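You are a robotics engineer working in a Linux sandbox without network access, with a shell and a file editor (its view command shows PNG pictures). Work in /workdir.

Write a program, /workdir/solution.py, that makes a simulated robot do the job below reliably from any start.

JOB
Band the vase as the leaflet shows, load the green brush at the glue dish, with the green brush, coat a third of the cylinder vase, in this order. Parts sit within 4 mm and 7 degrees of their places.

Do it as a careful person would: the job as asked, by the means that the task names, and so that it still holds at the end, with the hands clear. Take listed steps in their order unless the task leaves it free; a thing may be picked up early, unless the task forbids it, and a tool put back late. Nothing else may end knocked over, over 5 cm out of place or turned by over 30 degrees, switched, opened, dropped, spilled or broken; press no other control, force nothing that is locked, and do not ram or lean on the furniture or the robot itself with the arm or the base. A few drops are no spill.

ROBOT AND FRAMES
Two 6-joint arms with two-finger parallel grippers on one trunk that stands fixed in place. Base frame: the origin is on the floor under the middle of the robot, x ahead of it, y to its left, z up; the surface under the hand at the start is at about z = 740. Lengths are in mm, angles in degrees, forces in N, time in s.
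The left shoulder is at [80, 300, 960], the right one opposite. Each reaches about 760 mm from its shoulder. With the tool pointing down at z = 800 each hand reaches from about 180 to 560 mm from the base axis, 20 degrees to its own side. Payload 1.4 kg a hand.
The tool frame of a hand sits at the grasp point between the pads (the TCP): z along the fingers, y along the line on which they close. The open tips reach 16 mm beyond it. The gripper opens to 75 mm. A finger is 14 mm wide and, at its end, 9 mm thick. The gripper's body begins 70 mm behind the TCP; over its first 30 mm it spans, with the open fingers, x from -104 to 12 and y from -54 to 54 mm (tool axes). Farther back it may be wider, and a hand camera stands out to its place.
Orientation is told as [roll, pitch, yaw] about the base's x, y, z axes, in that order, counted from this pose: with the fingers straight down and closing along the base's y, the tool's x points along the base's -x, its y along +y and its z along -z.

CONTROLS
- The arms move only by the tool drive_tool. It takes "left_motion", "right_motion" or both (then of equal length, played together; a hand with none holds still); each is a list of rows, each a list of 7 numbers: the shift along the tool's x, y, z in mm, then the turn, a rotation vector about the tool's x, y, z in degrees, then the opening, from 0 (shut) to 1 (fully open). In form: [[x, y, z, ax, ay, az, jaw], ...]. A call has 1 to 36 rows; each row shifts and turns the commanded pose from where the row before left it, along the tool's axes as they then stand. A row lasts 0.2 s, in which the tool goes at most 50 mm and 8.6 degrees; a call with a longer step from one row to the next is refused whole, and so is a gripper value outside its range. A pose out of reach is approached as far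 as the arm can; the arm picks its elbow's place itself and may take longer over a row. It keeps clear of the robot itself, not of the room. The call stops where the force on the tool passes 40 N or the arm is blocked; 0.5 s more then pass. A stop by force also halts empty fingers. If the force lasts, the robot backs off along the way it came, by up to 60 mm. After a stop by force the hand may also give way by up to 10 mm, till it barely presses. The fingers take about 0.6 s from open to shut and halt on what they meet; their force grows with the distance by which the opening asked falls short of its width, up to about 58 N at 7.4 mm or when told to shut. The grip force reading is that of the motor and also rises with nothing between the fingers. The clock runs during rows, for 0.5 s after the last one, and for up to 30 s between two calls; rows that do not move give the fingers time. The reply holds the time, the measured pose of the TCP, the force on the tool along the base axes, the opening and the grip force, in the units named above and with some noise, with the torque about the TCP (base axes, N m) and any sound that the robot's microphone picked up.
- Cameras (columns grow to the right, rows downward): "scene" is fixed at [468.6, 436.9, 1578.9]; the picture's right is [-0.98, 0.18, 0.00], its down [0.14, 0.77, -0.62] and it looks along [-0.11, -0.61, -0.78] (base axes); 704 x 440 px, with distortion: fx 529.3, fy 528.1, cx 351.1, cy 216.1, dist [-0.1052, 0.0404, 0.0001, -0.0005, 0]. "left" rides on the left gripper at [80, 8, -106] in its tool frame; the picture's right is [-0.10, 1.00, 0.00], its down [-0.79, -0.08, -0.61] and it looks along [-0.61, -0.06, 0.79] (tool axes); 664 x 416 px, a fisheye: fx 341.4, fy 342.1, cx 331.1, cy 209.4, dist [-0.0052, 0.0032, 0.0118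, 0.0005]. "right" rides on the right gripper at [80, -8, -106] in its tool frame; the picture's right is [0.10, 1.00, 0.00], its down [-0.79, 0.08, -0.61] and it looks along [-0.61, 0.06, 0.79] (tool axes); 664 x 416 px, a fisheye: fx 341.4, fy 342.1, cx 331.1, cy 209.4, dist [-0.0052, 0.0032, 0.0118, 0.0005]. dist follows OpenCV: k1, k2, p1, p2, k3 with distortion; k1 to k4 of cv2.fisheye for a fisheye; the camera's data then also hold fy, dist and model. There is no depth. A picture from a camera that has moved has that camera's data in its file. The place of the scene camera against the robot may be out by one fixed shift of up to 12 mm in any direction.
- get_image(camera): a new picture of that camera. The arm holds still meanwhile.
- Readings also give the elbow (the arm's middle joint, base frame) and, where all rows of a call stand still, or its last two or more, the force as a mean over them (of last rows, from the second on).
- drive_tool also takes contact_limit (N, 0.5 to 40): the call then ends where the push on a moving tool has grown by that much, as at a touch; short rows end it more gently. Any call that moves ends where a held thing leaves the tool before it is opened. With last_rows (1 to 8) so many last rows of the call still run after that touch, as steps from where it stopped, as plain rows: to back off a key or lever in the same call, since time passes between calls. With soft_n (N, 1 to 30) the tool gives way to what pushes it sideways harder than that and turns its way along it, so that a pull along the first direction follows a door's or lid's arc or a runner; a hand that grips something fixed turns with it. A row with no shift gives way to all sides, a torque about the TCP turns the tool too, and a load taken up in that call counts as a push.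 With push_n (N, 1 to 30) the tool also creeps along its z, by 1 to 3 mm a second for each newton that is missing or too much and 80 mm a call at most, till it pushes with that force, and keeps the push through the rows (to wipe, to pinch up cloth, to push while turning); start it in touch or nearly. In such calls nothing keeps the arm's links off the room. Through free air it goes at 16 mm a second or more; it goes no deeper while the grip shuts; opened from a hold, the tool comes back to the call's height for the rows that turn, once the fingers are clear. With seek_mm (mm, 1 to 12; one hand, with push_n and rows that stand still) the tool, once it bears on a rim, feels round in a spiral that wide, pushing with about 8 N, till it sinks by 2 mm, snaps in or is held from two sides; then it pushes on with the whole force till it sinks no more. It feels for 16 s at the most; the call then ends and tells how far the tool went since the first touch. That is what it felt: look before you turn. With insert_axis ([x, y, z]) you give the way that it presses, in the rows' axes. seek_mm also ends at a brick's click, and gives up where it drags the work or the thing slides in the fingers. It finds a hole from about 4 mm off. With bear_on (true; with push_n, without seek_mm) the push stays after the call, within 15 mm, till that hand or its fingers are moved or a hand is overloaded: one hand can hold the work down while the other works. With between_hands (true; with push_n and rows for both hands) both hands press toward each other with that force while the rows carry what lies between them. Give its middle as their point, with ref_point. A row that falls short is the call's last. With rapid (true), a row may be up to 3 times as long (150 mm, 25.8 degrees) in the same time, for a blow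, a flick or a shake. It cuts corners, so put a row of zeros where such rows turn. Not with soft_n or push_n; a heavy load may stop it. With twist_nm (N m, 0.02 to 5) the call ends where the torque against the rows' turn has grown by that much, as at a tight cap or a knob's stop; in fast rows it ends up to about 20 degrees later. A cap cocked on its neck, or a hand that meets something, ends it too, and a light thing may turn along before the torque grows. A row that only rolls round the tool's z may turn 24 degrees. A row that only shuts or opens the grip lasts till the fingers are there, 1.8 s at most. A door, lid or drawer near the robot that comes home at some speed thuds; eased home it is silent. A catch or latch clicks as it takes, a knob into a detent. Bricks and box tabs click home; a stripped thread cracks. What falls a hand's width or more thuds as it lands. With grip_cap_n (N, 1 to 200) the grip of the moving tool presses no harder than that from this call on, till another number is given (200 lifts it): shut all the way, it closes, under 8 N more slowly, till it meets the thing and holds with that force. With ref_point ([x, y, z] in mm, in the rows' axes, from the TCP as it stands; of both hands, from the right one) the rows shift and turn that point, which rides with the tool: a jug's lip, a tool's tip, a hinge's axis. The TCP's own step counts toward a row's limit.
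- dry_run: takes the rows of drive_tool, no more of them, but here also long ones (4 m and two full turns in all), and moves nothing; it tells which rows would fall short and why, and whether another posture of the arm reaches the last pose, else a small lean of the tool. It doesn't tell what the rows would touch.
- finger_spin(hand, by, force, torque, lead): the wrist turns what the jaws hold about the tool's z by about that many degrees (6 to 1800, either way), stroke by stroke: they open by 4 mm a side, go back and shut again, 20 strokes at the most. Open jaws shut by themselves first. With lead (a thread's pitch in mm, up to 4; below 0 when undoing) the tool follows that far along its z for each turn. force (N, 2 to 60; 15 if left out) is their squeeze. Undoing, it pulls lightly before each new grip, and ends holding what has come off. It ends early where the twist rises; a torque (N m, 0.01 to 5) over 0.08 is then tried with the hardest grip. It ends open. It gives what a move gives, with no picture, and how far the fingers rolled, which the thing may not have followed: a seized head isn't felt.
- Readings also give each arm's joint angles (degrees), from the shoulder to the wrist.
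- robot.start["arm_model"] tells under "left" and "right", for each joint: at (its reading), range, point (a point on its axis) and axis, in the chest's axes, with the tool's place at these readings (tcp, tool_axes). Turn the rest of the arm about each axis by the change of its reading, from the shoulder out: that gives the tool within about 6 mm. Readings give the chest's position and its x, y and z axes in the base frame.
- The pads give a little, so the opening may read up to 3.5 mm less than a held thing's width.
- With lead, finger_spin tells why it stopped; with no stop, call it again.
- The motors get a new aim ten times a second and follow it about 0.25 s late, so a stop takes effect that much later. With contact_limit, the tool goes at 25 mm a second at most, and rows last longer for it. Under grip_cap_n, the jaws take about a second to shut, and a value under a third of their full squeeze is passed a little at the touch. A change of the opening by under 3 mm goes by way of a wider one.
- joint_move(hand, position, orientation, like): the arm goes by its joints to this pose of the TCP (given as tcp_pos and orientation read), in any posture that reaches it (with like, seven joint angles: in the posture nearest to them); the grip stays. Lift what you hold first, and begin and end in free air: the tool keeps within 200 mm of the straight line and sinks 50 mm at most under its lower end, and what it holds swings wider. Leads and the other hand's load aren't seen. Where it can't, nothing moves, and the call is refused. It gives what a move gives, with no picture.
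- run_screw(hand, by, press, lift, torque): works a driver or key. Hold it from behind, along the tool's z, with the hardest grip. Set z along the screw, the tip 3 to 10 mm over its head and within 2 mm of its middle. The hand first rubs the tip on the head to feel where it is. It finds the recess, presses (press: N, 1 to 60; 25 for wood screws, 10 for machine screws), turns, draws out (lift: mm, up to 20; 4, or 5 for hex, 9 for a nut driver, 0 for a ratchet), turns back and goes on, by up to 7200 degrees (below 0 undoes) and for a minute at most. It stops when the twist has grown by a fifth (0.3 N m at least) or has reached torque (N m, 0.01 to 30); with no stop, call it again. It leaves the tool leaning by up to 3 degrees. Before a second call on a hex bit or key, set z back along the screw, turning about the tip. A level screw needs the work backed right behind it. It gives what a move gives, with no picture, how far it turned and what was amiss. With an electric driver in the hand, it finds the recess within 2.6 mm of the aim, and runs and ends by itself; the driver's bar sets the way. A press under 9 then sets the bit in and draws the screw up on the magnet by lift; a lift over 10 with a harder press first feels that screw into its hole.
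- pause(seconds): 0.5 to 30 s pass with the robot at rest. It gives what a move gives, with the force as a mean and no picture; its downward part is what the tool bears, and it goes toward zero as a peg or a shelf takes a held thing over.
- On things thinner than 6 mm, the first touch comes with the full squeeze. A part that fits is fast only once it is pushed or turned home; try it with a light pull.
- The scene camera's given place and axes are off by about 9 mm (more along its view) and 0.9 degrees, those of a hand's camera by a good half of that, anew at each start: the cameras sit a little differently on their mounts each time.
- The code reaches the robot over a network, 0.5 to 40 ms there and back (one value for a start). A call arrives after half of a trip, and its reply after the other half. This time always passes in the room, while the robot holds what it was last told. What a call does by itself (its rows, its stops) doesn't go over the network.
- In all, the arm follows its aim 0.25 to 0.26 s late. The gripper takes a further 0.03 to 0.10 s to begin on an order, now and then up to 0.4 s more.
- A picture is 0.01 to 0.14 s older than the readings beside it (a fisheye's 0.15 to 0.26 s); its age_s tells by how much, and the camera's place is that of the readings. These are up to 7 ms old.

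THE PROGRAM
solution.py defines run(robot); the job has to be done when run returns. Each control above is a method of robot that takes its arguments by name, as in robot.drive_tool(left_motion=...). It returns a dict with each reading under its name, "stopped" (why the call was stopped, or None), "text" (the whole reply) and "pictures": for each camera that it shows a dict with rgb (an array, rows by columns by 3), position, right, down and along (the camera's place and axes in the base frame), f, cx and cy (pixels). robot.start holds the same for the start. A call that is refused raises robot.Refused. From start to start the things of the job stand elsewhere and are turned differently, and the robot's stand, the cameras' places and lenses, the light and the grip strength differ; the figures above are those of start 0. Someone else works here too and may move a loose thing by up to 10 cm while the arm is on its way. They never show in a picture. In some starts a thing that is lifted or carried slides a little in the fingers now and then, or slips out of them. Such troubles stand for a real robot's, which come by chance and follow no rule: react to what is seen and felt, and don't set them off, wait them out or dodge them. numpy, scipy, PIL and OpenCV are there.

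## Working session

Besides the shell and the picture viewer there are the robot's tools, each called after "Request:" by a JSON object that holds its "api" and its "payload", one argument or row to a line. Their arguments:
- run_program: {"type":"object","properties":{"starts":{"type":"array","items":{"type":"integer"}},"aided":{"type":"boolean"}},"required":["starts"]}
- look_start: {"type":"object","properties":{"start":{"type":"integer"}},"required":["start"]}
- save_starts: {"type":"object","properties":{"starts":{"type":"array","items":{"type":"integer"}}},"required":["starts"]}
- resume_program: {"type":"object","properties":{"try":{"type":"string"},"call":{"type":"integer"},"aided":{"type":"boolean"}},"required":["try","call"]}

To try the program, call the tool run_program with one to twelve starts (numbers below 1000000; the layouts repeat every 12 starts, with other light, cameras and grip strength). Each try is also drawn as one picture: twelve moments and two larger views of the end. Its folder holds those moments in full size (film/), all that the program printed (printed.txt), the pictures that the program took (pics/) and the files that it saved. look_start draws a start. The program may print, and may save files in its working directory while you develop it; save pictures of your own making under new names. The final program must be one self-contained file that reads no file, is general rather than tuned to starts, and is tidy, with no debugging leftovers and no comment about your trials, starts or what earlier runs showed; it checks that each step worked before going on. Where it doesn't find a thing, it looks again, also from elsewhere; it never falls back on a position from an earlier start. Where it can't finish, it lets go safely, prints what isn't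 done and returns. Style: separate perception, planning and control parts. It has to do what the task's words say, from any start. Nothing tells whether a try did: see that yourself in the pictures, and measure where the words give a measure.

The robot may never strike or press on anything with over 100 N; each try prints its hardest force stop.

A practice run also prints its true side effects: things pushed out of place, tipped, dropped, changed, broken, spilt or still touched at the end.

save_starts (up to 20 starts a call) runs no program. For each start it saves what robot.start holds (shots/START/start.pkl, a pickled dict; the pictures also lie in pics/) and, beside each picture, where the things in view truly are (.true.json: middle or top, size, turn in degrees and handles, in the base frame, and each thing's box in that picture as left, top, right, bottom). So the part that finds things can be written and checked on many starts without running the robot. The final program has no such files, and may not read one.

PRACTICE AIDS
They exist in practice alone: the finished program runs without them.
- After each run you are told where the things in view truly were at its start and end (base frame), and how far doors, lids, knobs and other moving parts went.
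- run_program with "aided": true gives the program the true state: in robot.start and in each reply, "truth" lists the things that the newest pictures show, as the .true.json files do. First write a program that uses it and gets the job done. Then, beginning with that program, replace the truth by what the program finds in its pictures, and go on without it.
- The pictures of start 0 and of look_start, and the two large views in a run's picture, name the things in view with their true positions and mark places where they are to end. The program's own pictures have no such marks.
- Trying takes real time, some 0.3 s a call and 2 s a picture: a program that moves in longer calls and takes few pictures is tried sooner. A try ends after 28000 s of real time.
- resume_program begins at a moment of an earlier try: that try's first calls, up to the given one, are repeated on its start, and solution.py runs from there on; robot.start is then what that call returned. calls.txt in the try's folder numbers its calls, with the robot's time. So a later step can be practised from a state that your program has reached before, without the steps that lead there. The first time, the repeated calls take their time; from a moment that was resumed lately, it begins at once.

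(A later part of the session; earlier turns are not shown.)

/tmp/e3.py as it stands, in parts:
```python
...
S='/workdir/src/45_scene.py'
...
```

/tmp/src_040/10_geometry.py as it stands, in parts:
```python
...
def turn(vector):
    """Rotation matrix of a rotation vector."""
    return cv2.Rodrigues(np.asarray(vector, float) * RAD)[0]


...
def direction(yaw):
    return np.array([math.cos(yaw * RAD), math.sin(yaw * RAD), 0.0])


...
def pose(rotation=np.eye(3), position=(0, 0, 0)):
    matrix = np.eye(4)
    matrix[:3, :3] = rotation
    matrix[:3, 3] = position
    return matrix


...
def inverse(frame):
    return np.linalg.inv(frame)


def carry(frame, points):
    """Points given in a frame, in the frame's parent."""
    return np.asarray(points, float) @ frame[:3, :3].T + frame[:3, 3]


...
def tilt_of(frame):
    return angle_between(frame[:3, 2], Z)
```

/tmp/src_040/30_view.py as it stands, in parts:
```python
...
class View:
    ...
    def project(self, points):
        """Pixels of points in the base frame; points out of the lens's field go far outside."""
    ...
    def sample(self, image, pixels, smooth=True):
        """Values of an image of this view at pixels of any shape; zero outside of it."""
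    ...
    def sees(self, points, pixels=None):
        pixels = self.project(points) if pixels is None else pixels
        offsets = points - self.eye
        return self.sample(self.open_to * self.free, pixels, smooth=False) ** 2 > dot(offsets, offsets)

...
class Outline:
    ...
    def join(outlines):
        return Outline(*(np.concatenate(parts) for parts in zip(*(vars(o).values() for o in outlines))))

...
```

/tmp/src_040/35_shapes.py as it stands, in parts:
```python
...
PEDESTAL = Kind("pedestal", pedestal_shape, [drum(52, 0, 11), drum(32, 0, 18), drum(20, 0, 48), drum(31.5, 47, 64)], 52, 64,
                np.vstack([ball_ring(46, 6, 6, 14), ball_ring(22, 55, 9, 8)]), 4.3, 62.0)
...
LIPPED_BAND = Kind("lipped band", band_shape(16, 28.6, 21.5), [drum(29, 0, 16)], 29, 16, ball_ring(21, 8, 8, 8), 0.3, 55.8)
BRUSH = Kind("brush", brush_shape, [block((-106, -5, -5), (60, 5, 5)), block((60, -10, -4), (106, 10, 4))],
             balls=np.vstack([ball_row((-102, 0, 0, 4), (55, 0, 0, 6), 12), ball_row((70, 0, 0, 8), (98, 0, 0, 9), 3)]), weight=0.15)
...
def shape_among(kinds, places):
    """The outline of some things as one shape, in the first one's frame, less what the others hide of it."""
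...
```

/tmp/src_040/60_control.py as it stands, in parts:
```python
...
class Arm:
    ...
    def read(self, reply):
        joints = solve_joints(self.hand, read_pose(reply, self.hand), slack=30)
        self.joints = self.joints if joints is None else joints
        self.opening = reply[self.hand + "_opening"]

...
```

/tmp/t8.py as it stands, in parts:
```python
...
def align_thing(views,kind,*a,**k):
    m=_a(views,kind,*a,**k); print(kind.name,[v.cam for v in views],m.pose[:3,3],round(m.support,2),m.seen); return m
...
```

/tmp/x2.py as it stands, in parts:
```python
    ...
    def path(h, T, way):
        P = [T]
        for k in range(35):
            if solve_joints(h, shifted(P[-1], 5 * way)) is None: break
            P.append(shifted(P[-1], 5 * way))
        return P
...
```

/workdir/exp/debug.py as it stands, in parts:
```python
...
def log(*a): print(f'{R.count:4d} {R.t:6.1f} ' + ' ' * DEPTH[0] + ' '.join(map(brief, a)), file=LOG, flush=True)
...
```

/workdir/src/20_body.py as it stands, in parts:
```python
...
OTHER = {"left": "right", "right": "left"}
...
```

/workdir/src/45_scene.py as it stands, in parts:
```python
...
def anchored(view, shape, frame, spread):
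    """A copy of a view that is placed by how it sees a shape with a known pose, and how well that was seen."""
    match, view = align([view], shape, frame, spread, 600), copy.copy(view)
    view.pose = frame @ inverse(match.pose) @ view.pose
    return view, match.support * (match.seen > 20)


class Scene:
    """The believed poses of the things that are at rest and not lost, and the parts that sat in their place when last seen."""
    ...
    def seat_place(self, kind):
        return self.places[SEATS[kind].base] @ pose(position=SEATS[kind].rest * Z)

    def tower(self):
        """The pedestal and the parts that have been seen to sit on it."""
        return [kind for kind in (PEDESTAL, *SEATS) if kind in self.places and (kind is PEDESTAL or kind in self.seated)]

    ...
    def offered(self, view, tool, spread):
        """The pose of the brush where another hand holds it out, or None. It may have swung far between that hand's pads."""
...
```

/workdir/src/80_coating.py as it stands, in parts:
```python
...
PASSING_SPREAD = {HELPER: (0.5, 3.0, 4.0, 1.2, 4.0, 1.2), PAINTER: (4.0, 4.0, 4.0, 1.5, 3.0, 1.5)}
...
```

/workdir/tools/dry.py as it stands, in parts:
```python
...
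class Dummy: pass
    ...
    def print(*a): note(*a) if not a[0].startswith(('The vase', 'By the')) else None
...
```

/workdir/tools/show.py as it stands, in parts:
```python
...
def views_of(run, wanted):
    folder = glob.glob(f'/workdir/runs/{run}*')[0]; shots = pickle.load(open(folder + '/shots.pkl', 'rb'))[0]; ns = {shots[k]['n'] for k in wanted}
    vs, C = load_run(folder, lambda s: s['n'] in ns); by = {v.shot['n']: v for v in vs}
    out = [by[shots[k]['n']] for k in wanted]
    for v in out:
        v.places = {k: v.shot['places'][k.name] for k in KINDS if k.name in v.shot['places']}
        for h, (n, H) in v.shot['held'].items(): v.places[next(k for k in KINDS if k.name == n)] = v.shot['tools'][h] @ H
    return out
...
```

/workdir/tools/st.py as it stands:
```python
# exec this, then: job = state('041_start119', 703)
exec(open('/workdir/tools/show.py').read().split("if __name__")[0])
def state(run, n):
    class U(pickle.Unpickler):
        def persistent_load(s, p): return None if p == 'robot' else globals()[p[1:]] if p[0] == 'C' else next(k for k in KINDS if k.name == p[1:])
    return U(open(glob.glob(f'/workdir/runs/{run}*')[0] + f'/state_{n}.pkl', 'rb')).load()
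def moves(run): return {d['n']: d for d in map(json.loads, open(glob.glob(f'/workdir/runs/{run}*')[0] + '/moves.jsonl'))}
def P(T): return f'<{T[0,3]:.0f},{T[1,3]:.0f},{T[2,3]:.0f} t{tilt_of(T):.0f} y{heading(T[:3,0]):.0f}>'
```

View /workdir/viz/a.png

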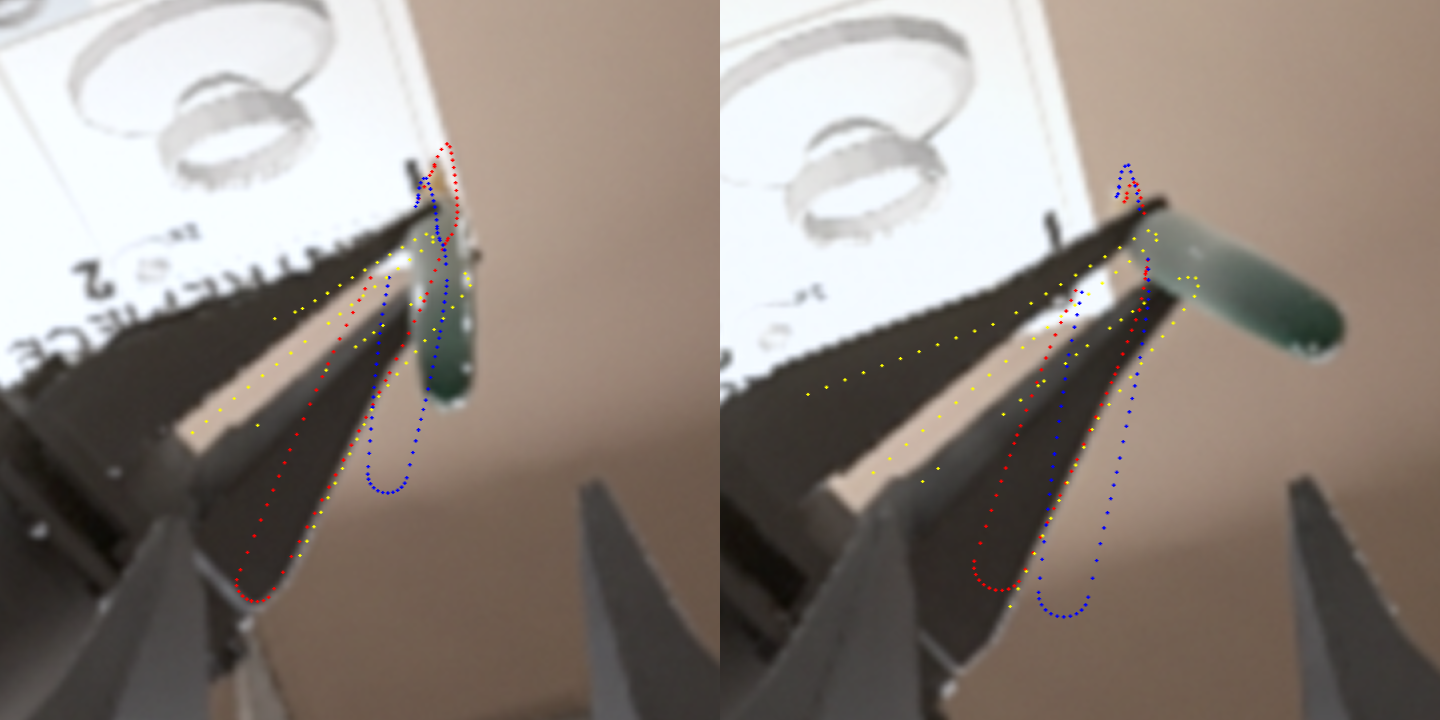

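```bash
cd /workdir; export OMP_NUM_THREADS=1; grep -n "SEATS *=" -B12 -A6 src/35_shapes.py; grep -n "def band_shape" -A24 src/35_shapes.py; grep -n "GREENER" src/30_view.py; grep -n "def sample" -B3 -A8 src/30_view.py; grep -n "def sees" -A10 src/30_view.py; grep -n "white" src/30_view.py; cat > /tmp/t6.py <<'E'
exec(open('/workdir/tools/st.py').read())
job=state('041_start119',647); S=job.scene; tower=S.tower(); print([k.name for k in tower])
vs=views_of('041_start119',[189,193,190,194,201,197,195]); seated=S.seat_place(LIPPED_BAND); places={**S.places,LIPPED_BAND:seated}
vs=[anchored(v, shape_among(tower, places), places[PEDESTAL], (3, 3, 2, 0.6, 0.6, 0.5))[0] for v in vs]
def cocked(yaw,a=24):
    hinge=pose(position=27*direction(yaw)+4*Z)
    return seated@hinge@pose(turn(a*direction(yaw+90)))@inverse(hinge)
best=None
for yaw in range(0,360,45):
    g=cocked(yaw); m=align_thing(vs,LIPPED_BAND,{**places,LIPPED_BAND:g},(3,3,3,6,6,0)); print(yaw,round(m.support,2),m.seen,(inverse(seated)@g)[:3,3],(inverse(seated)@m.pose)[:3,3],(inverse(seated)@m.pose)[:3,2],round(tilt_of(m.pose)))
E
python /tmp/t6.py
```

```text
226-
227-
228-@dataclass
229-class Seat:
230-    """Where a part belongs on its base: the heights there at which its foot enters and comes to rest,
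231-    and by how much it may miss the mouth."""
232-    base: Kind
233-    mouth: float
234-    rest: float
235-    slack: float
236-
237-
238:SEATS = {VASE: Seat(PEDESTAL, 64, 50, 1.5), WIDE_BAND: Seat(VASE, 145, 14, 0.8), LIPPED_BAND: Seat(VASE, 145, 132, 0.8)}
239-
240-
241-def shape_among(kinds, places):
242-    """The outline of some things as one shape, in the first one's frame, less what the others hide of it."""
243-    to_first = inverse(places[kinds[0]])
244-
69:def band_shape(height, rim, bore):
70-    def shape(eye):
71-        above = elevation_of(eye, height)
72-        return Outline.join([
73-            flanks(eye, 29.5, 2, height - 2, 4 if above > 25 else 8, contrast=0.025),
74-            circle(eye, 29.5, 0, 36, NEAR, contrast=0.02, keep=above < 68),
75-            circle(eye, rim, height, 44, NEAR, change=-BRIGHTER, contrast=0.03, keep=above > 8),
76-            circle(eye, rim, height, 44, FAR if above > 0 else NEAR, contrast=0.03),
77-            circle(eye, bore, height, 44, change=BRIGHTER, contrast=0.03, keep=above > 14)])
78-    return shape
79-
80-
81-def vase_shape(eye):
82-    above = elevation_of(eye, 145)
83-    glass = dict(change=unit(BRIGHTER + BLUER), contrast=0.02)
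84-    return Outline.join([
85-        flanks(eye, 25.1, 3, 142, 24, **glass),
86-        circle(eye, 24.3, 0, 40, NEAR if elevation_of(eye, 0) > 0 else FAR, contrast=0.015),
87-        circle(eye, 22.0, 8.7, 30, NEAR if elevation_of(eye, 8.7) > 0 else FAR, **glass),
88-        circle(eye, 25.2, 145, 40, FAR if above > 0 else NEAR, contrast=0.015),
89-        circle(eye, 24.8, 145, 40, NEAR, change=-BRIGHTER, contrast=0.012, keep=above > 8)])
90-
91-
92-def pedestal_shape(eye):
93-    above = elevation_of(eye, 64)
7:ANY, BRIGHTER, BLUER, GREENER = np.zeros(3), X, Y, Z
74-        rays = self.rays(pixels)
75-        return self.eye + rays * ((z - self.eye[2]) / np.minimum(rays[..., 2], -1e-3))[..., None]
76-
77:    def sample(self, image, pixels, smooth=True):
78-        """Values of an image of this view at pixels of any shape; zero outside of it."""
79-        flat = np.asarray(pixels, np.float32).reshape(-1, 2)
80-        count = len(flat)
81-        grid = np.zeros((count // 1024 + 1, 1024, 2), np.float32)
82-        grid.reshape(-1, 2)[:count] = flat
83-        values = cv2.remap(image, grid, None, cv2.INTER_LINEAR if smooth else cv2.INTER_NEAREST)
84-        return values.reshape(grid.size // 2, -1)[:count].reshape(np.shape(pixels)[:-1] + image.shape[2:])
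85-
86:    def sees(self, points, pixels=None):
87-        pixels = self.project(points) if pixels is None else pixels
88-        offsets = points - self.eye
89-        return self.sample(self.open_to * self.free, pixels, smooth=False) ** 2 > dot(offsets, offsets)
90-
91-    def hide(self, points, margin=2):
92-        """Mark what a convex body covers as not to be looked at."""
93-        pixels = np.clip(self.project(points), -2000, 2000)
94-        hull = cv2.convexHull(np.round(pixels).astype(np.int32))
95-        cv2.fillConvexPoly(self.free, hull, 0)
96-        cv2.polylines(self.free, [hull], True, 0, 2 * margin + 1)
28:        self.white = np.maximum(np.median(unclipped if len(unclipped) > 500 else bright, axis=0), 20)
29:        self.rgb = cv2.GaussianBlur(rgb / self.white, (0, 0), 0.5)
['pedestal', 'vase', 'wide band']
0 0.58 321 [ 0.71  0.   11.33] [ 1.09 -0.94  7.84] [ 0.37 -0.24  0.9 ] 26
45 0.23 399 [ 0.5   0.5  11.33] [ 2.82 -3.31  9.25] [0.26 0.15 0.95] 18
90 0.18 422 [ 0.    0.71 11.33] [-1.14  1.81  8.03] [0.11 0.27 0.96] 17
135 0.19 499 [-0.5   0.5  11.33] [-0.34  1.13  8.57] [-0.15  0.12  0.98] 11
180 0.17 562 [-0.71  0.   11.33] [ 3.64  2.21 11.07] [-0.29  0.13  0.95] 18
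225 0.18 476 [-0.5  -0.5  11.33] [ 5.05 -1.1   9.72] [-0.17 -0.33  0.93] 21
270 0.32 355 [ 0.   -0.71 11.33] [4.21 1.92 5.19] [ 0.18 -0.34  0.92] 23
315 0.59 319 [ 0.5  -0.5  11.33] [ 1.13 -1.03  7.85] [ 0.37 -0.24  0.9 ] 26
```

```bash
cd /workdir; export OMP_NUM_THREADS=1; cat > /tmp/t7.py <<'E'
exec(open('/workdir/tools/st.py').read())
import re
def green(v,b,st):
    pts=carry(b,np.outer(st,X)); rgb=v.sample(v.rgb,v.project(pts)); return np.log((rgb[:,1]+.01)/(rgb[:,0]+.01)), v.sees(pts)
for folder in sorted(sum((glob.glob(f'/workdir/runs/{r}*') for r in sys.argv[1:]),[])):
    ns=[int(m.group(1)) for m in re.finditer(r'offered V(\d+) ',open(folder+'/log.txt').read())]
    if not ns: continue
    for v,n in zip(views_of(os.path.basename(folder),ns),ns):
        S=Scene(); S.places=dict(v.places); S.places[BRUSH]=v.shot['places']['brush']; giver=OTHER[v.cam]
        b=S.offered(v,v.shot['tools'][giver],PASSING_SPREAD[giver])
        if b is None: print(folder[-8:],n,'None'); continue
        g,s=green(v,b,np.arange(-100,36,8))
        print(folder[-8:],n,v.cam[0],f'{np.mean(g[s]>0.12):.2f} {np.median(g[s]):.2f} n{s.sum()} |',' '.join(f'{x:.1f}' if k else '-' for x,k in zip(g,s)),flush=True)
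E
(python /tmp/t7.py 041 > /tmp/o1 & python /tmp/t7.py 040 > /tmp/o2; wait); cat /tmp/o1 /tmp/o2 | awk '$3=="l"' | sort -k4 -n | head -n 14; echo; cat /tmp/o1 /tmp/o2 | awk '$3=="r"' | sort -k4 -n | head -n 10; cat /tmp/o1 /tmp/o2 | wc -l; grep -h None /tmp/o1 /tmp/o2
```

```text
start110 57 l 0.00 -0.00 n17 | -0.1 -0.0 -0.1 -0.1 -0.0 -0.1 -0.0 0.0 -0.0 -0.0 0.0 0.0 0.0 0.0 0.0 0.0 -0.0
start110 58 l 0.00 -0.00 n17 | 0.0 0.0 0.0 0.0 -0.0 0.0 -0.0 0.0 -0.0 -0.0 -0.0 -0.0 -0.0 -0.0 0.0 -0.0 -0.1
start116 92 l 0.00 -0.13 n16 | -0.1 -0.1 -0.1 -0.1 -0.1 -0.1 -0.1 -0.1 -0.1 -0.1 -0.1 -0.1 -0.1 -0.1 -0.1 -0.1 -
start116 93 l 0.00 -0.09 n17 | -0.1 -0.1 -0.1 -0.1 -0.1 -0.1 -0.1 -0.1 -0.1 -0.1 -0.1 -0.1 -0.1 0.0 0.0 -0.0 -0.1
start117 48 l 0.38 0.09 n16 | 0.4 0.3 0.3 0.2 0.2 0.2 0.1 0.1 0.1 0.1 0.1 0.1 0.1 0.1 0.0 -0.1 -
start105 48 l 0.40 0.07 n15 | 0.4 0.3 0.3 0.2 0.2 0.1 0.1 0.1 0.1 0.1 0.1 0.1 0.0 -0.0 -0.1 - -
start115 61 l 0.40 0.10 n15 | 0.1 0.3 0.3 0.3 0.2 0.1 0.1 0.1 0.1 0.1 0.1 0.1 0.1 0.1 0.1 - -
start107 62 l 0.41 0.07 n17 | 0.6 0.5 0.4 0.3 0.2 0.2 0.1 0.1 0.1 0.1 0.1 0.1 0.0 0.1 0.1 0.1 0.1
start107 63 l 0.41 0.11 n17 | 0.3 0.2 0.2 0.2 0.2 0.2 0.2 0.1 0.1 0.1 0.1 0.1 0.1 0.1 0.1 0.1 0.1
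start117 94 l 0.43 0.11 n14 | 0.4 0.3 0.3 0.3 0.2 0.2 0.1 0.1 0.1 0.1 0.1 0.1 0.1 0.1 - - -
_start98 55 l 0.44 0.11 n16 | 0.5 0.5 0.3 0.2 0.2 0.1 0.1 0.1 0.1 0.1 0.1 0.1 0.1 0.1 0.1 0.0 -
start115 62 l 0.44 0.12 n16 | 0.2 0.3 0.2 0.3 0.3 0.2 0.1 0.1 0.1 0.1 0.1 0.1 0.1 0.1 0.0 -0.0 -
_start97 148 l 0.47 0.10 n15 | 0.4 0.4 0.4 0.3 0.3 0.2 0.2 0.1 0.1 0.1 0.1 0.1 0.1 0.1 0.0 - -
start101 62 l 0.47 0.12 n17 | 0.7 0.6 0.6 0.6 0.5 0.4 0.3 0.2 0.1 0.1 0.1 0.1 0.1 0.1 0.1 0.1 0.1

start105 145 r 0.91 1.05 n11 | - - - - - 0.1 - 1.1 1.1 1.0 1.1 1.0 0.9 0.8 0.9 1.0 1.1
start107 107 r 0.91 0.53 n11 | - - - - - - 0.1 0.7 0.6 0.6 0.5 0.4 0.4 0.4 0.5 0.7 0.8
start107 108 r 0.91 0.65 n11 | - - - - - - 0.0 0.7 0.7 0.6 0.4 0.4 0.4 0.7 0.9 0.9 0.8
start106 149 r 0.92 1.24 n13 | - - - 0.0 - 1.2 1.3 1.3 1.3 1.3 1.2 1.2 1.2 1.2 1.3 1.2 1.2
start110 73 r 0.92 0.52 n12 | - - - - - 0.1 0.8 0.8 0.7 0.6 0.5 0.4 0.3 0.3 0.4 0.6 0.8
start112 144 r 0.92 0.82 n13 | - - - - -0.1 0.8 0.6 0.5 0.6 0.6 0.8 0.9 1.0 1.1 1.1 1.2 1.2
start112 145 r 0.92 0.83 n13 | - - - - -0.1 0.9 0.6 0.5 0.7 0.7 0.6 0.8 0.9 1.1 1.3 1.2 1.2
start115 158 r 0.92 0.74 n12 | - - - - 0.0 - 0.8 0.7 0.8 0.7 0.7 0.7 0.7 0.8 0.8 0.7 0.9
start117 119 r 0.92 1.00 n12 | - - - - - 0.0 1.2 1.0 1.1 1.0 1.0 0.8 0.9 0.9 1.0 1.2 1.3
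start118 174 r 0.92 1.06 n13 | - - - - 0.0 0.9 1.1 1.1 1.1 1.1 1.1 1.1 1.1 1.0 0.9 0.9 0.8
175
```

```bash
cd /workdir && wc -l src/*.py && cat src/65_hands.py
```

```text
    17 src/00_head.py
   105 src/10_geometry.py
    28 src/12_solids.py
   157 src/20_body.py
   273 src/30_view.py
   258 src/35_shapes.py
   157 src/36_search.py
   137 src/40_calibration.py
   270 src/45_scene.py
   120 src/50_room.py
    44 src/52_plans.py
   162 src/54_grasps.py
   253 src/56_brushwork.py
   152 src/60_control.py
   159 src/65_hands.py
   218 src/70_assembly.py
   274 src/80_coating.py
   110 src/90_run.py
  2894 total
# ======================================================================================
# Control: both arms and the cameras
# ======================================================================================

class Worker:
    """Looks, and moves the arms through the scene."""

    def __init__(self, robot):
        self.robot, self.scene = robot, Scene()
        self.calibration = self.scene.calibration
        listeners = []
        self.arms = {hand: Arm(robot, hand, listeners) for hand in HANDS}

    def tool(self, hand):
        return self.calibration.tool(self.arms[hand].posture)

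    def missing(self):
        held = [arm.held for arm in self.arms.values()]
        return [kind for kind in KINDS if kind not in self.scene.places and kind not in held]

    def on_tool(self, hand):
        arm = self.arms[hand]
        held = [] if arm.held is None else [carry_balls(arm.in_hand, arm.held.balls)]
        return np.vstack([hand_balls(hand, arm.opening), *held])

    def space(self, hand, without=()):
        other = OTHER[hand]
        other_arm = body_balls(self.calibration.frames(other, self.arms[other].joints), self.on_tool(other))
        solids = self.scene.solids(without) + self.scene.unexplored(self.missing())
        return Space(self.calibration, hand, self.on_tool(hand), self.scene.ground(), solids, other_arm, self.arms[hand].shunned)

    def empty_space(self, hand, without=(), opening=FULL_OPENING):
        """The room for a hand that is open and empty, once the other one is parked."""
        other = OTHER[hand]
        parked = body_balls(link_frames(other, solve_joints(other, parking_pose(other))), hand_balls(other, FULL_OPENING))
        return replace(self.space(hand, without), on_tool=hand_balls(hand, opening), other_arm=parked)

    def view_of(self, picture, camera):
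        """A picture, placed as well as is known, with the robot's own body marked in it."""
        view = View(picture)
        view.posture = self.arms[camera].posture if camera in HANDS else None
        view.pose = self.calibration.camera(view)[0]
        for hand, arm in self.arms.items():
            if hand == camera:
                for hull in gripper_hulls(hand, arm.opening):
                    view.hide(carry(self.tool(hand), hull))
            else:
                view.hide_behind_balls(body_balls(self.calibration.frames(hand, arm.joints), hand_balls(hand, arm.opening)))
        view.hide_behind_boxes([solid for solid in TRUNK if not solid.round])
        return view

    def look(self, camera, learn=True):
        """A new view. What it shows of the board improves the calibration, unless that is to hold still."""
        view = self.view_of(self.robot.get_image(camera=camera)["pictures"][camera], camera)
        if learn and self.calibration.board_settled:
            self.calibration.learn(view)
        return view

    def try_go(self, hand, postures):
        """Go to the first of some postures to which there is a clear way."""
        space = self.space(hand)
        for joints in itertools.islice(postures, 5):
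            path = None if joints is None else space.route(self.arms[hand].angles, joints)
            if path is not None:
                self.arms[hand].follow(path)
                return True
        return False

    def go(self, hand, tool):
        if not self.try_go(hand, [self.calibration.joints_for(hand, tool, slack=1.5)]):
            raise Setback(f"there is no clear way for the {hand} hand")

    def slide(self, hand, tool, speed=50.0, free=True):
        """Move the tool in a straight line, to one pose or through several."""
        path, space = [self.arms[hand].angles], self.space(hand)
        for corner in np.reshape(tool, (-1, 4, 4)):
            leg = space.line(path[-1], corner, 3)
            if leg is None:
                raise Setback(f"the {hand} hand cannot reach that far")
            path.extend(leg[1:])
        self.arms[hand].follow(np.array(path), speed, free)

    def reach(self, hand, tool):
        """Slide to a pose, and once more if the joints have stuck short of it."""
        for speed, free, good_enough in ((40, True, 3.2), (20, False, 9.0)):
            self.slide(hand, tool, speed, free)
            if length(difference(self.tool(hand), tool)[:3]) < good_enough:
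                return
        raise Setback(f"something holds the {hand} hand back")

    def withdraw(self, hand, distance):
        """Draw a hand back along its fingers, as far as it can up to a distance."""
        space, arm = self.space(hand), self.arms[hand]
        for share in (1.0, 0.7, 0.4):
            path = space.line(arm.angles, backed_off(self.tool(hand), share * distance))
            if path is not None and space.clearance(path[-1]) > min(space.clearance(path[0]), 5):
                return arm.follow(path, 80)

    def back_out(self, hand):
        """Take a hand that is near something straight away from it. A part may be on its seat, so it only goes up."""
        space, arm, tool = self.space(hand), self.arms[hand], self.tool(hand)
        gap = space.clearance(arm.angles)
        ways = [Z] if arm.held in (PEDESTAL, *SEATS) else [-tool[:3, 2], Z]
        for way, distance in itertools.product(ways, (90, 130, 50)):
            path = space.line(arm.angles, shifted(tool, distance * way))
            if gap < 20 and path is not None and space.clearance(path[-1]) > max(gap + 3, -5 if arm.held else -math.inf):
                return arm.follow(path, 70)

    def is_parked(self, hand):
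        return length(difference(self.tool(hand), parking_pose(hand))[:3]) < 25

    def park(self, hand):
        if not self.is_parked(hand):
            self.go(hand, parking_pose(hand))

    def park_both(self):
        """Park the hands in whichever order leaves them a way."""
        with contextlib.suppress(Setback):
            self.park("left")
        self.park("right")
        self.park("left")

    def look_at(self, hand, point, distance, elevation):
        """A view of a point from about this distance and height, or None where the hand cannot get one."""
        return self.look(hand) if self.try_go(hand, viewpoints(self.space(hand), point, distance, elevation)) else None

    def descent(self, hand, point):
        """How a point on the tool moves per degree of each joint, and per mm that the shoulder alone lowers it."""
        slopes = joint_jacobian(self.calibration.frames(hand, self.arms[hand].joints), point)[:3]
        return slopes, slopes[:, SHOULDER] / -slopes[2, SHOULDER]

    def nudge(self, hand, point, shift, within):
        """Shift a point on the tool sideways, by tenths of a mm, counted across the way that it will descend."""
        arm = self.arms[hand]
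        on_tool, goal = local(self.tool(hand), point), point + shift
        slopes, downward = self.descent(hand, point)
        across = np.c_[np.eye(2), downward[:2]]
        pairs = ([3, 4], [2, 4], [3, 0], [2, 0])
        joints = next((pair for pair in pairs if np.linalg.svd(across @ slopes[:, pair])[1][-1] > 1.3), pairs[-1])
        trim = np.zeros(2)
        for _ in range(3):
            miss = across @ (goal - carry(self.tool(hand), on_tool))
            if length(miss) < within:
                break
            angles = arm.angles[joints] + np.linalg.solve(across @ slopes[:, joints], miss)
            arm.wiggle(joints, angles + trim)
            trim += 0.6 * (angles - arm.angles[joints])

    def lower(self, hand, point, distance):
        """Lower a point on the tool by the shoulder alone, till it is there or meets something. Tells how far it went."""
        on_tool, travel = local(self.tool(hand), point), 0.0
        for _ in range(3):
            self.arms[hand].turn_shoulder((travel - distance) / self.descent(hand, point)[0][2, SHOULDER])
            before, travel = travel, point[2] - carry(self.tool(hand), on_tool)[2]
            if (distance - travel) * np.sign(distance) < 3 or abs(travel - before) < 1.5:
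                break
        return travel
```

```bash
cd /workdir && cat src/45_scene.py
```

```text
# ======================================================================================
# Perception: where the things are
# ======================================================================================

SURE_MERIT = 4.3
FIRM_SUPPORT, SURE_SUPPORT, LEAST_SUPPORT, CLOSE_SUPPORT, FAINT_SUPPORT = 0.6, 0.42, 0.33, 0.27, 0.23
LEVEL_SPREAD = np.array([3.0, 3.0, 0.8, 0.4, 0.4, 1.0])
ASLANT_SPREAD = np.array([3.0, 3.0, 2.0, 2.0, 2.0, 1.0])
LOOSE_SPREAD = np.array([4.0, 4.0, 4.0, 2.5, 2.5, 2.5])
CLOSE_UP_SPREAD = np.array([4.0, 4.0, 3.0, 0.5, 0.5, 0.0])
GRIP_SPREAD = (2.5, 1.0, 2.5, 1.5, 4.0, 1.5)


def likeliest(usual, rivals):
    """The usual match, unless one of its rivals is clearly better."""
    rival = max(rivals, key=lambda match: match.evidence, default=usual)
    return rival if rival.outdoes(usual) else usual


def align_thing(views, kind, places, spread, rolls=(0,)):
    """The best match of a thing near its believed place; for the brush, of several turns about its length."""
    guesses = [places[kind] @ pose(turn(roll * X)) for roll in rolls]
    matches = [align(views, shape_among([kind], {**places, kind: guess}), guess, spread, 200) for guess in guesses]
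    return max(matches, key=lambda match: match.evidence)


def slips(kind, in_hand, down, end_on):
    """Poses in the tool frame to which a held thing may have slid or turned. Seen end on, a slide cannot be told from a tilt."""
    axis = in_hand[:3, 2 if kind.radius else 0]
    shifts = [distance * axis for distance in ((-8, 8) if kind.radius else (-20, -10, 10, 20)) if not end_on]
    if kind is VASE:
        ways = [-axis] if angle_between(-axis, down) < 20 else [-axis, unit(down * (1, 0, 1))]
        shifts += [distance * way for distance in range(16, 57, 8) for way in ways]
    pivots = [pose(turn(angle * Y)) @ in_hand for angle in (-24, -12, 12, 24)]
    rolls = [in_hand @ pose(turn(angle * X)) for angle in (-45, -30, -15, 15, 30, 45) if kind is BRUSH]
    return [shifted(in_hand, shift) for shift in shifts] + pivots + rolls


def anchored(view, shape, frame, spread):
    """A copy of a view that is placed by how it sees a shape with a known pose, and how well that was seen."""
    match, view = align([view], shape, frame, spread, 600), copy.copy(view)
    view.pose = frame @ inverse(match.pose) @ view.pose
    return view, match.support * (match.seen > 20)


class Scene:
    """The believed poses of the things that are at rest and not lost, and the parts that sat in their place when last seen."""

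    def __init__(self):
        self.calibration = Calibration()
        self.places = {}
        self.traces = {}
        self.seated = set()

    def lose(self, kind, place):
        self.places.pop(kind, None)
        self.traces[kind] = place

    def lift(self, kind):
        """Note that a thing is no longer at rest, and give where it was."""
        self.lose(kind, self.places[kind])
        return self.traces[kind]

    def last_seen(self, kinds):
        """The place on the ground near which one of these things was last seen, or None."""
        for kind in kinds:
            if kind in self.traces:
                return on_ground(self.calibration.board, self.traces[kind][None, :3, 3])[0]
        return None

    def settle_board(self, views):
        """Find the board afresh. If it has been pushed along, so has all that stands on it."""
        before = self.calibration.board
        self.calibration.settle_board(views)
        for places, kind in itertools.product((self.places, self.traces), KINDS):
            if kind in places and beyond_board(before, places[kind][None, :3, 3])[0][0] <= 0:
                places[kind] = self.calibration.board @ inverse(before) @ places[kind]
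        for view in views:
            self.calibration.revise(view)

    def ground(self):
        return [TABLE, BOARD_SOLIDS[0].at(self.calibration.board)]

    def solids(self, without=()):
        rests = [solid.at(self.calibration.board) for solid in BOARD_SOLIDS[1:]]
        return rests + [solid.at(place) for kind, place in self.places.items() if kind not in without for solid in kind.solids]

    def unexplored(self, missing):
        """Solids that cover all places where the missing things may stand."""
        heights = [kind.height + SEATS[VASE].rest * (kind is VASE and kind in self.traces) for kind in missing]
        solids = [block((-420, -200, 0), (320, 200, max(height, DISH_HEIGHT) + 5)) for height in heights]
        if LEAFLET in missing:
            solids.append(block((-330, -20, -200), (330, 320, 0)).at(pose(position=(0, 135, -8)) @ LEAFLET_SHEET))
        return [replace(solid.at(self.calibration.board), opaque=False) for solid in solids]

    def is_level(self, place):
        ground = on_ground(self.calibration.board, place[None, :3, 3])[0]
        return tilt_of(place) < 3.5 and abs(place[2, 3] - ground[2]) < 4.5

    def levelled(self, place):
        ground = on_ground(self.calibration.board, place[None, :3, 3])[0]
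        return flat_pose(*ground, heading(place[:3, 0]))

    def find(self, views, kinds):
        """Search the pictures for some things. Note those that are found beyond doubt, and where the others are worth a nearer look."""
        board, found = self.calibration.board, []
        for kind in sorted(kinds, key=KINDS.index):
            leaflet = self.places.get(LEAFLET)
            matches = search(views, kind, *likely_poses(views, kind, board, leaflet))
            if kind is VASE and matches[0].merit < 1.4 * SURE_MERIT:
                matches += search(views, kind, toppled(board, leaflet), np.full(6, 4.0))
            if kind is BRUSH:
                matches = [align_thing(views, kind, {kind: matches[0].pose}, ASLANT_SPREAD, range(-75, 91, 15))]
            sure = [match for match in matches if match.merit > SURE_MERIT and match.support > SURE_SUPPORT]
            if kind is LEAFLET and sure:
                self.places[kind] = self.levelled(sure[0].pose)
            if matches[0].merit > SURE_MERIT and not sure and kind not in self.seated:
                self.traces[kind] = matches[0].pose
            found += [(kind, match) for match in sure]
        for kind, match in sorted(found, key=lambda entry: -entry[1].support):
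            taken = [other.middle(place) for other, place in self.places.items() if other.radius]
            if kind not in self.places and all(length(kind.middle(match.pose) - middle) > 20 for middle in taken if kind.radius):
                self.places[kind] = match.pose
                self.seated.discard(kind)
                self.confirm(views, kind)
        self.find_on_pedestal(views, [kind for kind in SEATS if kind in kinds and kind not in self.places])

    def find_on_pedestal(self, views, parts):
        """Look for some parts on their seats. Those that sat there before are expected there, and hide each other."""
        expected = [kind for kind in parts if kind in self.seated]
        for kind in expected:
            if SEATS[kind].base in self.tower():
                self.places[kind] = self.seat_place(kind)
        for kind in parts:
            if SEATS[kind].base in self.tower():
                middle = kind.middle(self.seat_place(kind))
                nearest = sorted(views, key=lambda view: (not view.sees(middle[None])[0], length(view.eye - middle)))[:2]
                self.check_seat(nearest, kind, LEAST_SUPPORT if kind in expected else SURE_SUPPORT, may_stand_proud=kind not in expected)
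            else:
                self.places.pop(kind, None)

    def seat_place(self, kind):
        return self.places[SEATS[kind].base] @ pose(position=SEATS[kind].rest * Z)

    def tower(self):
        """The pedestal and the parts that have been seen to sit on it."""
        return [kind for kind in (PEDESTAL, *SEATS) if kind in self.places and (kind is PEDESTAL or kind in self.seated)]

    def confirm(self, views, kind, close_up=False):
        """Look for a thing at its believed place and correct that. A thing that is not there counts as lost."""
        group = self.tower() if kind in self.tower() else [kind]
        guess = before = self.places[group[0]]
        shape, spread = shape_among(group, self.places), LOOSE_SPREAD if kind is BRUSH else ASLANT_SPREAD
        if kind is not BRUSH and self.is_level(before):
            guess, spread = self.levelled(before), LEVEL_SPREAD
        match = align(views, shape, guess, CLOSE_UP_SPREAD if close_up else spread, 500)
        if close_up and match.support < SURE_SUPPORT:
            match = likeliest(match, [align(views, shape, guess, 2 * CLOSE_UP_SPREAD, 500)])
        unmoved_band = group[0] in (WIDE_BAND, LIPPED_BAND) and length(difference(match.pose, guess)[:3]) < 3
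        there = match.support > (FAINT_SUPPORT if unmoved_band else CLOSE_SUPPORT if close_up else LEAST_SUPPORT) and match.seen > 20
        for member in group:
            if there:
                self.places[member] = match.pose @ inverse(before) @ self.places[member]
            else:
                self.lift(member)
        return there

    def check_seat(self, views, kind, least_support=LEAST_SUPPORT, may_stand_proud=True):
        """See how a part that has been let go sits on its base. A part that is not there counts as lost."""
        seat, tower, seated = SEATS[kind], self.tower(), self.seat_place(kind)
        places = {**self.places, kind: seated}
        views = [anchored(view, shape_among(tower, places), places[PEDESTAL], (3, 3, 2, 0.6, 0.6, 0.5))[0] for view in views]
        higher = [seated @ pose(position=height * Z) for height in np.arange(7, seat.mouth - seat.rest + 4, 7) if may_stand_proud]
        rivals = [align_thing(views, kind, {**places, kind: guess}, (1.5, 1.5, 2, 2, 2, 0)) for guess in higher]
        best = likeliest(align_thing(views, kind, places, (1, 1, 1, 1, 1, 0)), rivals)
        off_seat = inverse(seated) @ best.pose
        if best.support <= least_support or best.seen <= 15:
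            self.lose(kind, seated)
        elif max(off_seat[2, 3], length(off_seat[:2, 3])) < 2.5 + 1.5 * seat.slack and tilt_of(off_seat) < 5:
            self.places[kind], self.seated = seated, self.seated | {kind}
        else:
            self.places[kind], self.seated = best.pose, self.seated - {kind}
        return kind in self.tower()

    def in_hand(self, views, kind, tool, guess, spread, wary=False):
        """A held thing's pose in the tool frame, or None where the pictures do not show it there.

        To be wary is to believe in a slip only if it is plainly seen, or if the guess does not fit at all."""
        def fit(in_hand):
            places = {**self.places, kind: tool @ in_hand}
            return align_thing(views, kind, places, spread_about(tool, spread, places[kind]))

        best = fit(guess)
        for _ in range(3):
            if best.support > FIRM_SUPPORT and kind is not VASE:
                break
            start = inverse(tool) @ best.pose if best.support > CLOSE_SUPPORT else guess
            rival = max(map(fit, slips(kind, start, -tool[2, :3], spread[2] == 0)), key=lambda match: match.evidence)
            if not rival.outdoes(best) or wary and rival.support < FIRM_SUPPORT and best.support > LEAST_SUPPORT:
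                break
            best = rival
        return inverse(tool) @ best.pose if best.support > CLOSE_SUPPORT and best.seen > 20 else None

    def offered(self, view, tool, spread):
        """The pose of the brush where another hand holds it out, or None. It may have swung far between that hand's pads."""
        def fit(swing):
            guess = tool @ pose(turn(swing * Y)) @ inverse(tool) @ self.places[BRUSH]
            return align_thing([view], BRUSH, {**self.places, BRUSH: guess}, spread_about(tool, spread, guess))

        best = fit(0)
        if best.support < FIRM_SUPPORT:
            best = likeliest(best, map(fit, range(-45, 46, 9)))
        return best.pose if best.support > CLOSE_SUPPORT and best.seen > 20 else None

    def from_aside(self, view, posture, kind, guess, spread):
        """Another camera's view of a hand, placed by the fingers, and the held thing's pose in the tool frame; or None."""
        tool, deeper = self.calibration.tool(posture), copy.copy(view)
        deeper.open_to = view.open_to + 40
        placed, support = anchored(deeper, gripper_shape(posture.hand, posture.opening), tool, (5, 5, 5, 0.6, 0.6, 0.6))
        placed.open_to = view.open_to
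        in_hand = self.in_hand([placed], kind, tool, guess, spread) if support > LEAST_SUPPORT else None
        return None if in_hand is None else (placed, in_hand)


def bristle_tint(view, brush):
    """The logarithm of blue over red on the flat of the bristles, which glue turns from yellow to pale blue; None where it is hidden."""
    bristles = carry(brush, box_points(range(86, 102), range(-5, 6), [0]))
    if view.sees(bristles).mean() < 0.9:
        return None
    red, _, blue = view.sample(view.rgb, view.project(bristles)).mean(axis=0) * view.white
    return math.log(blue / red)


class Approach:
    """Follows a held part and the mouth that it is to enter. Each camera compares the two for itself,
    so that the cameras' own places do not matter."""

    def __init__(self, scene, kind, in_hand):
        self.scene, self.kind, self.seat = scene, kind, SEATS[kind]
        self.seen = {hand: (in_hand, scene.places[self.seat.base]) for hand in HANDS}

    def measure(self, views, tool, doubt):
        """From the part's foot to the mouth, and the turn that makes their axes parallel; or None."""
        base, offsets, weights, leans, lean_weights = self.seat.base, [], [], [], []
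        for hand, view in views.items():
            in_hand, base_pose = self.seen[hand]
            shift = base_pose @ inverse(self.scene.places[base])
            places = {kind: shift @ self.scene.places[kind] for kind in self.scene.tower()} | {self.kind: tool @ in_hand}
            mouth = pose(position=carry(base_pose, self.seat.mouth * Z))
            priors = {self.kind: np.diag(np.square([doubt, doubt, doubt, 1.5, 1.5, 0])),
                      base: spread_about(mouth, (doubt, doubt, doubt, 0.4, 0.4, 0), base_pose)}
            part, target = (align_thing([view], kind, places, prior) for kind, prior in priors.items())
            if min(part.support, target.support) < LEAST_SUPPORT or min(part.seen, target.seen) < 15:
                continue
            self.seen[hand] = inverse(tool) @ part.pose, target.pose
            foot, mouth = part.pose[:3, 3], carry(target.pose, self.seat.mouth * Z)
            along = (mouth - view.eye) / 140
            covariance = (part.covariance_at(foot, priors[self.kind] * 4) + target.covariance_at(mouth, priors[base] * 4)
                          + (0.04 * np.eye(3) + 0.5 * np.outer(along, along)) * (along @ along))
            offsets.append(mouth - foot)
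            weights.append(np.linalg.inv(covariance))
            leans.append(turn_between(part.pose[:3, 2], target.pose[:3, 2]))
            lean_weights.append(np.outer(unit(along), unit(along)) + 0.25 * np.eye(3))
        return (weighted_mean(offsets, weights), weighted_mean(leans, lean_weights)) if offsets else None


def weighted_mean(vectors, weights):
    return np.linalg.solve(np.sum(weights, axis=0), np.einsum("kij,kj->i", weights, vectors))
```

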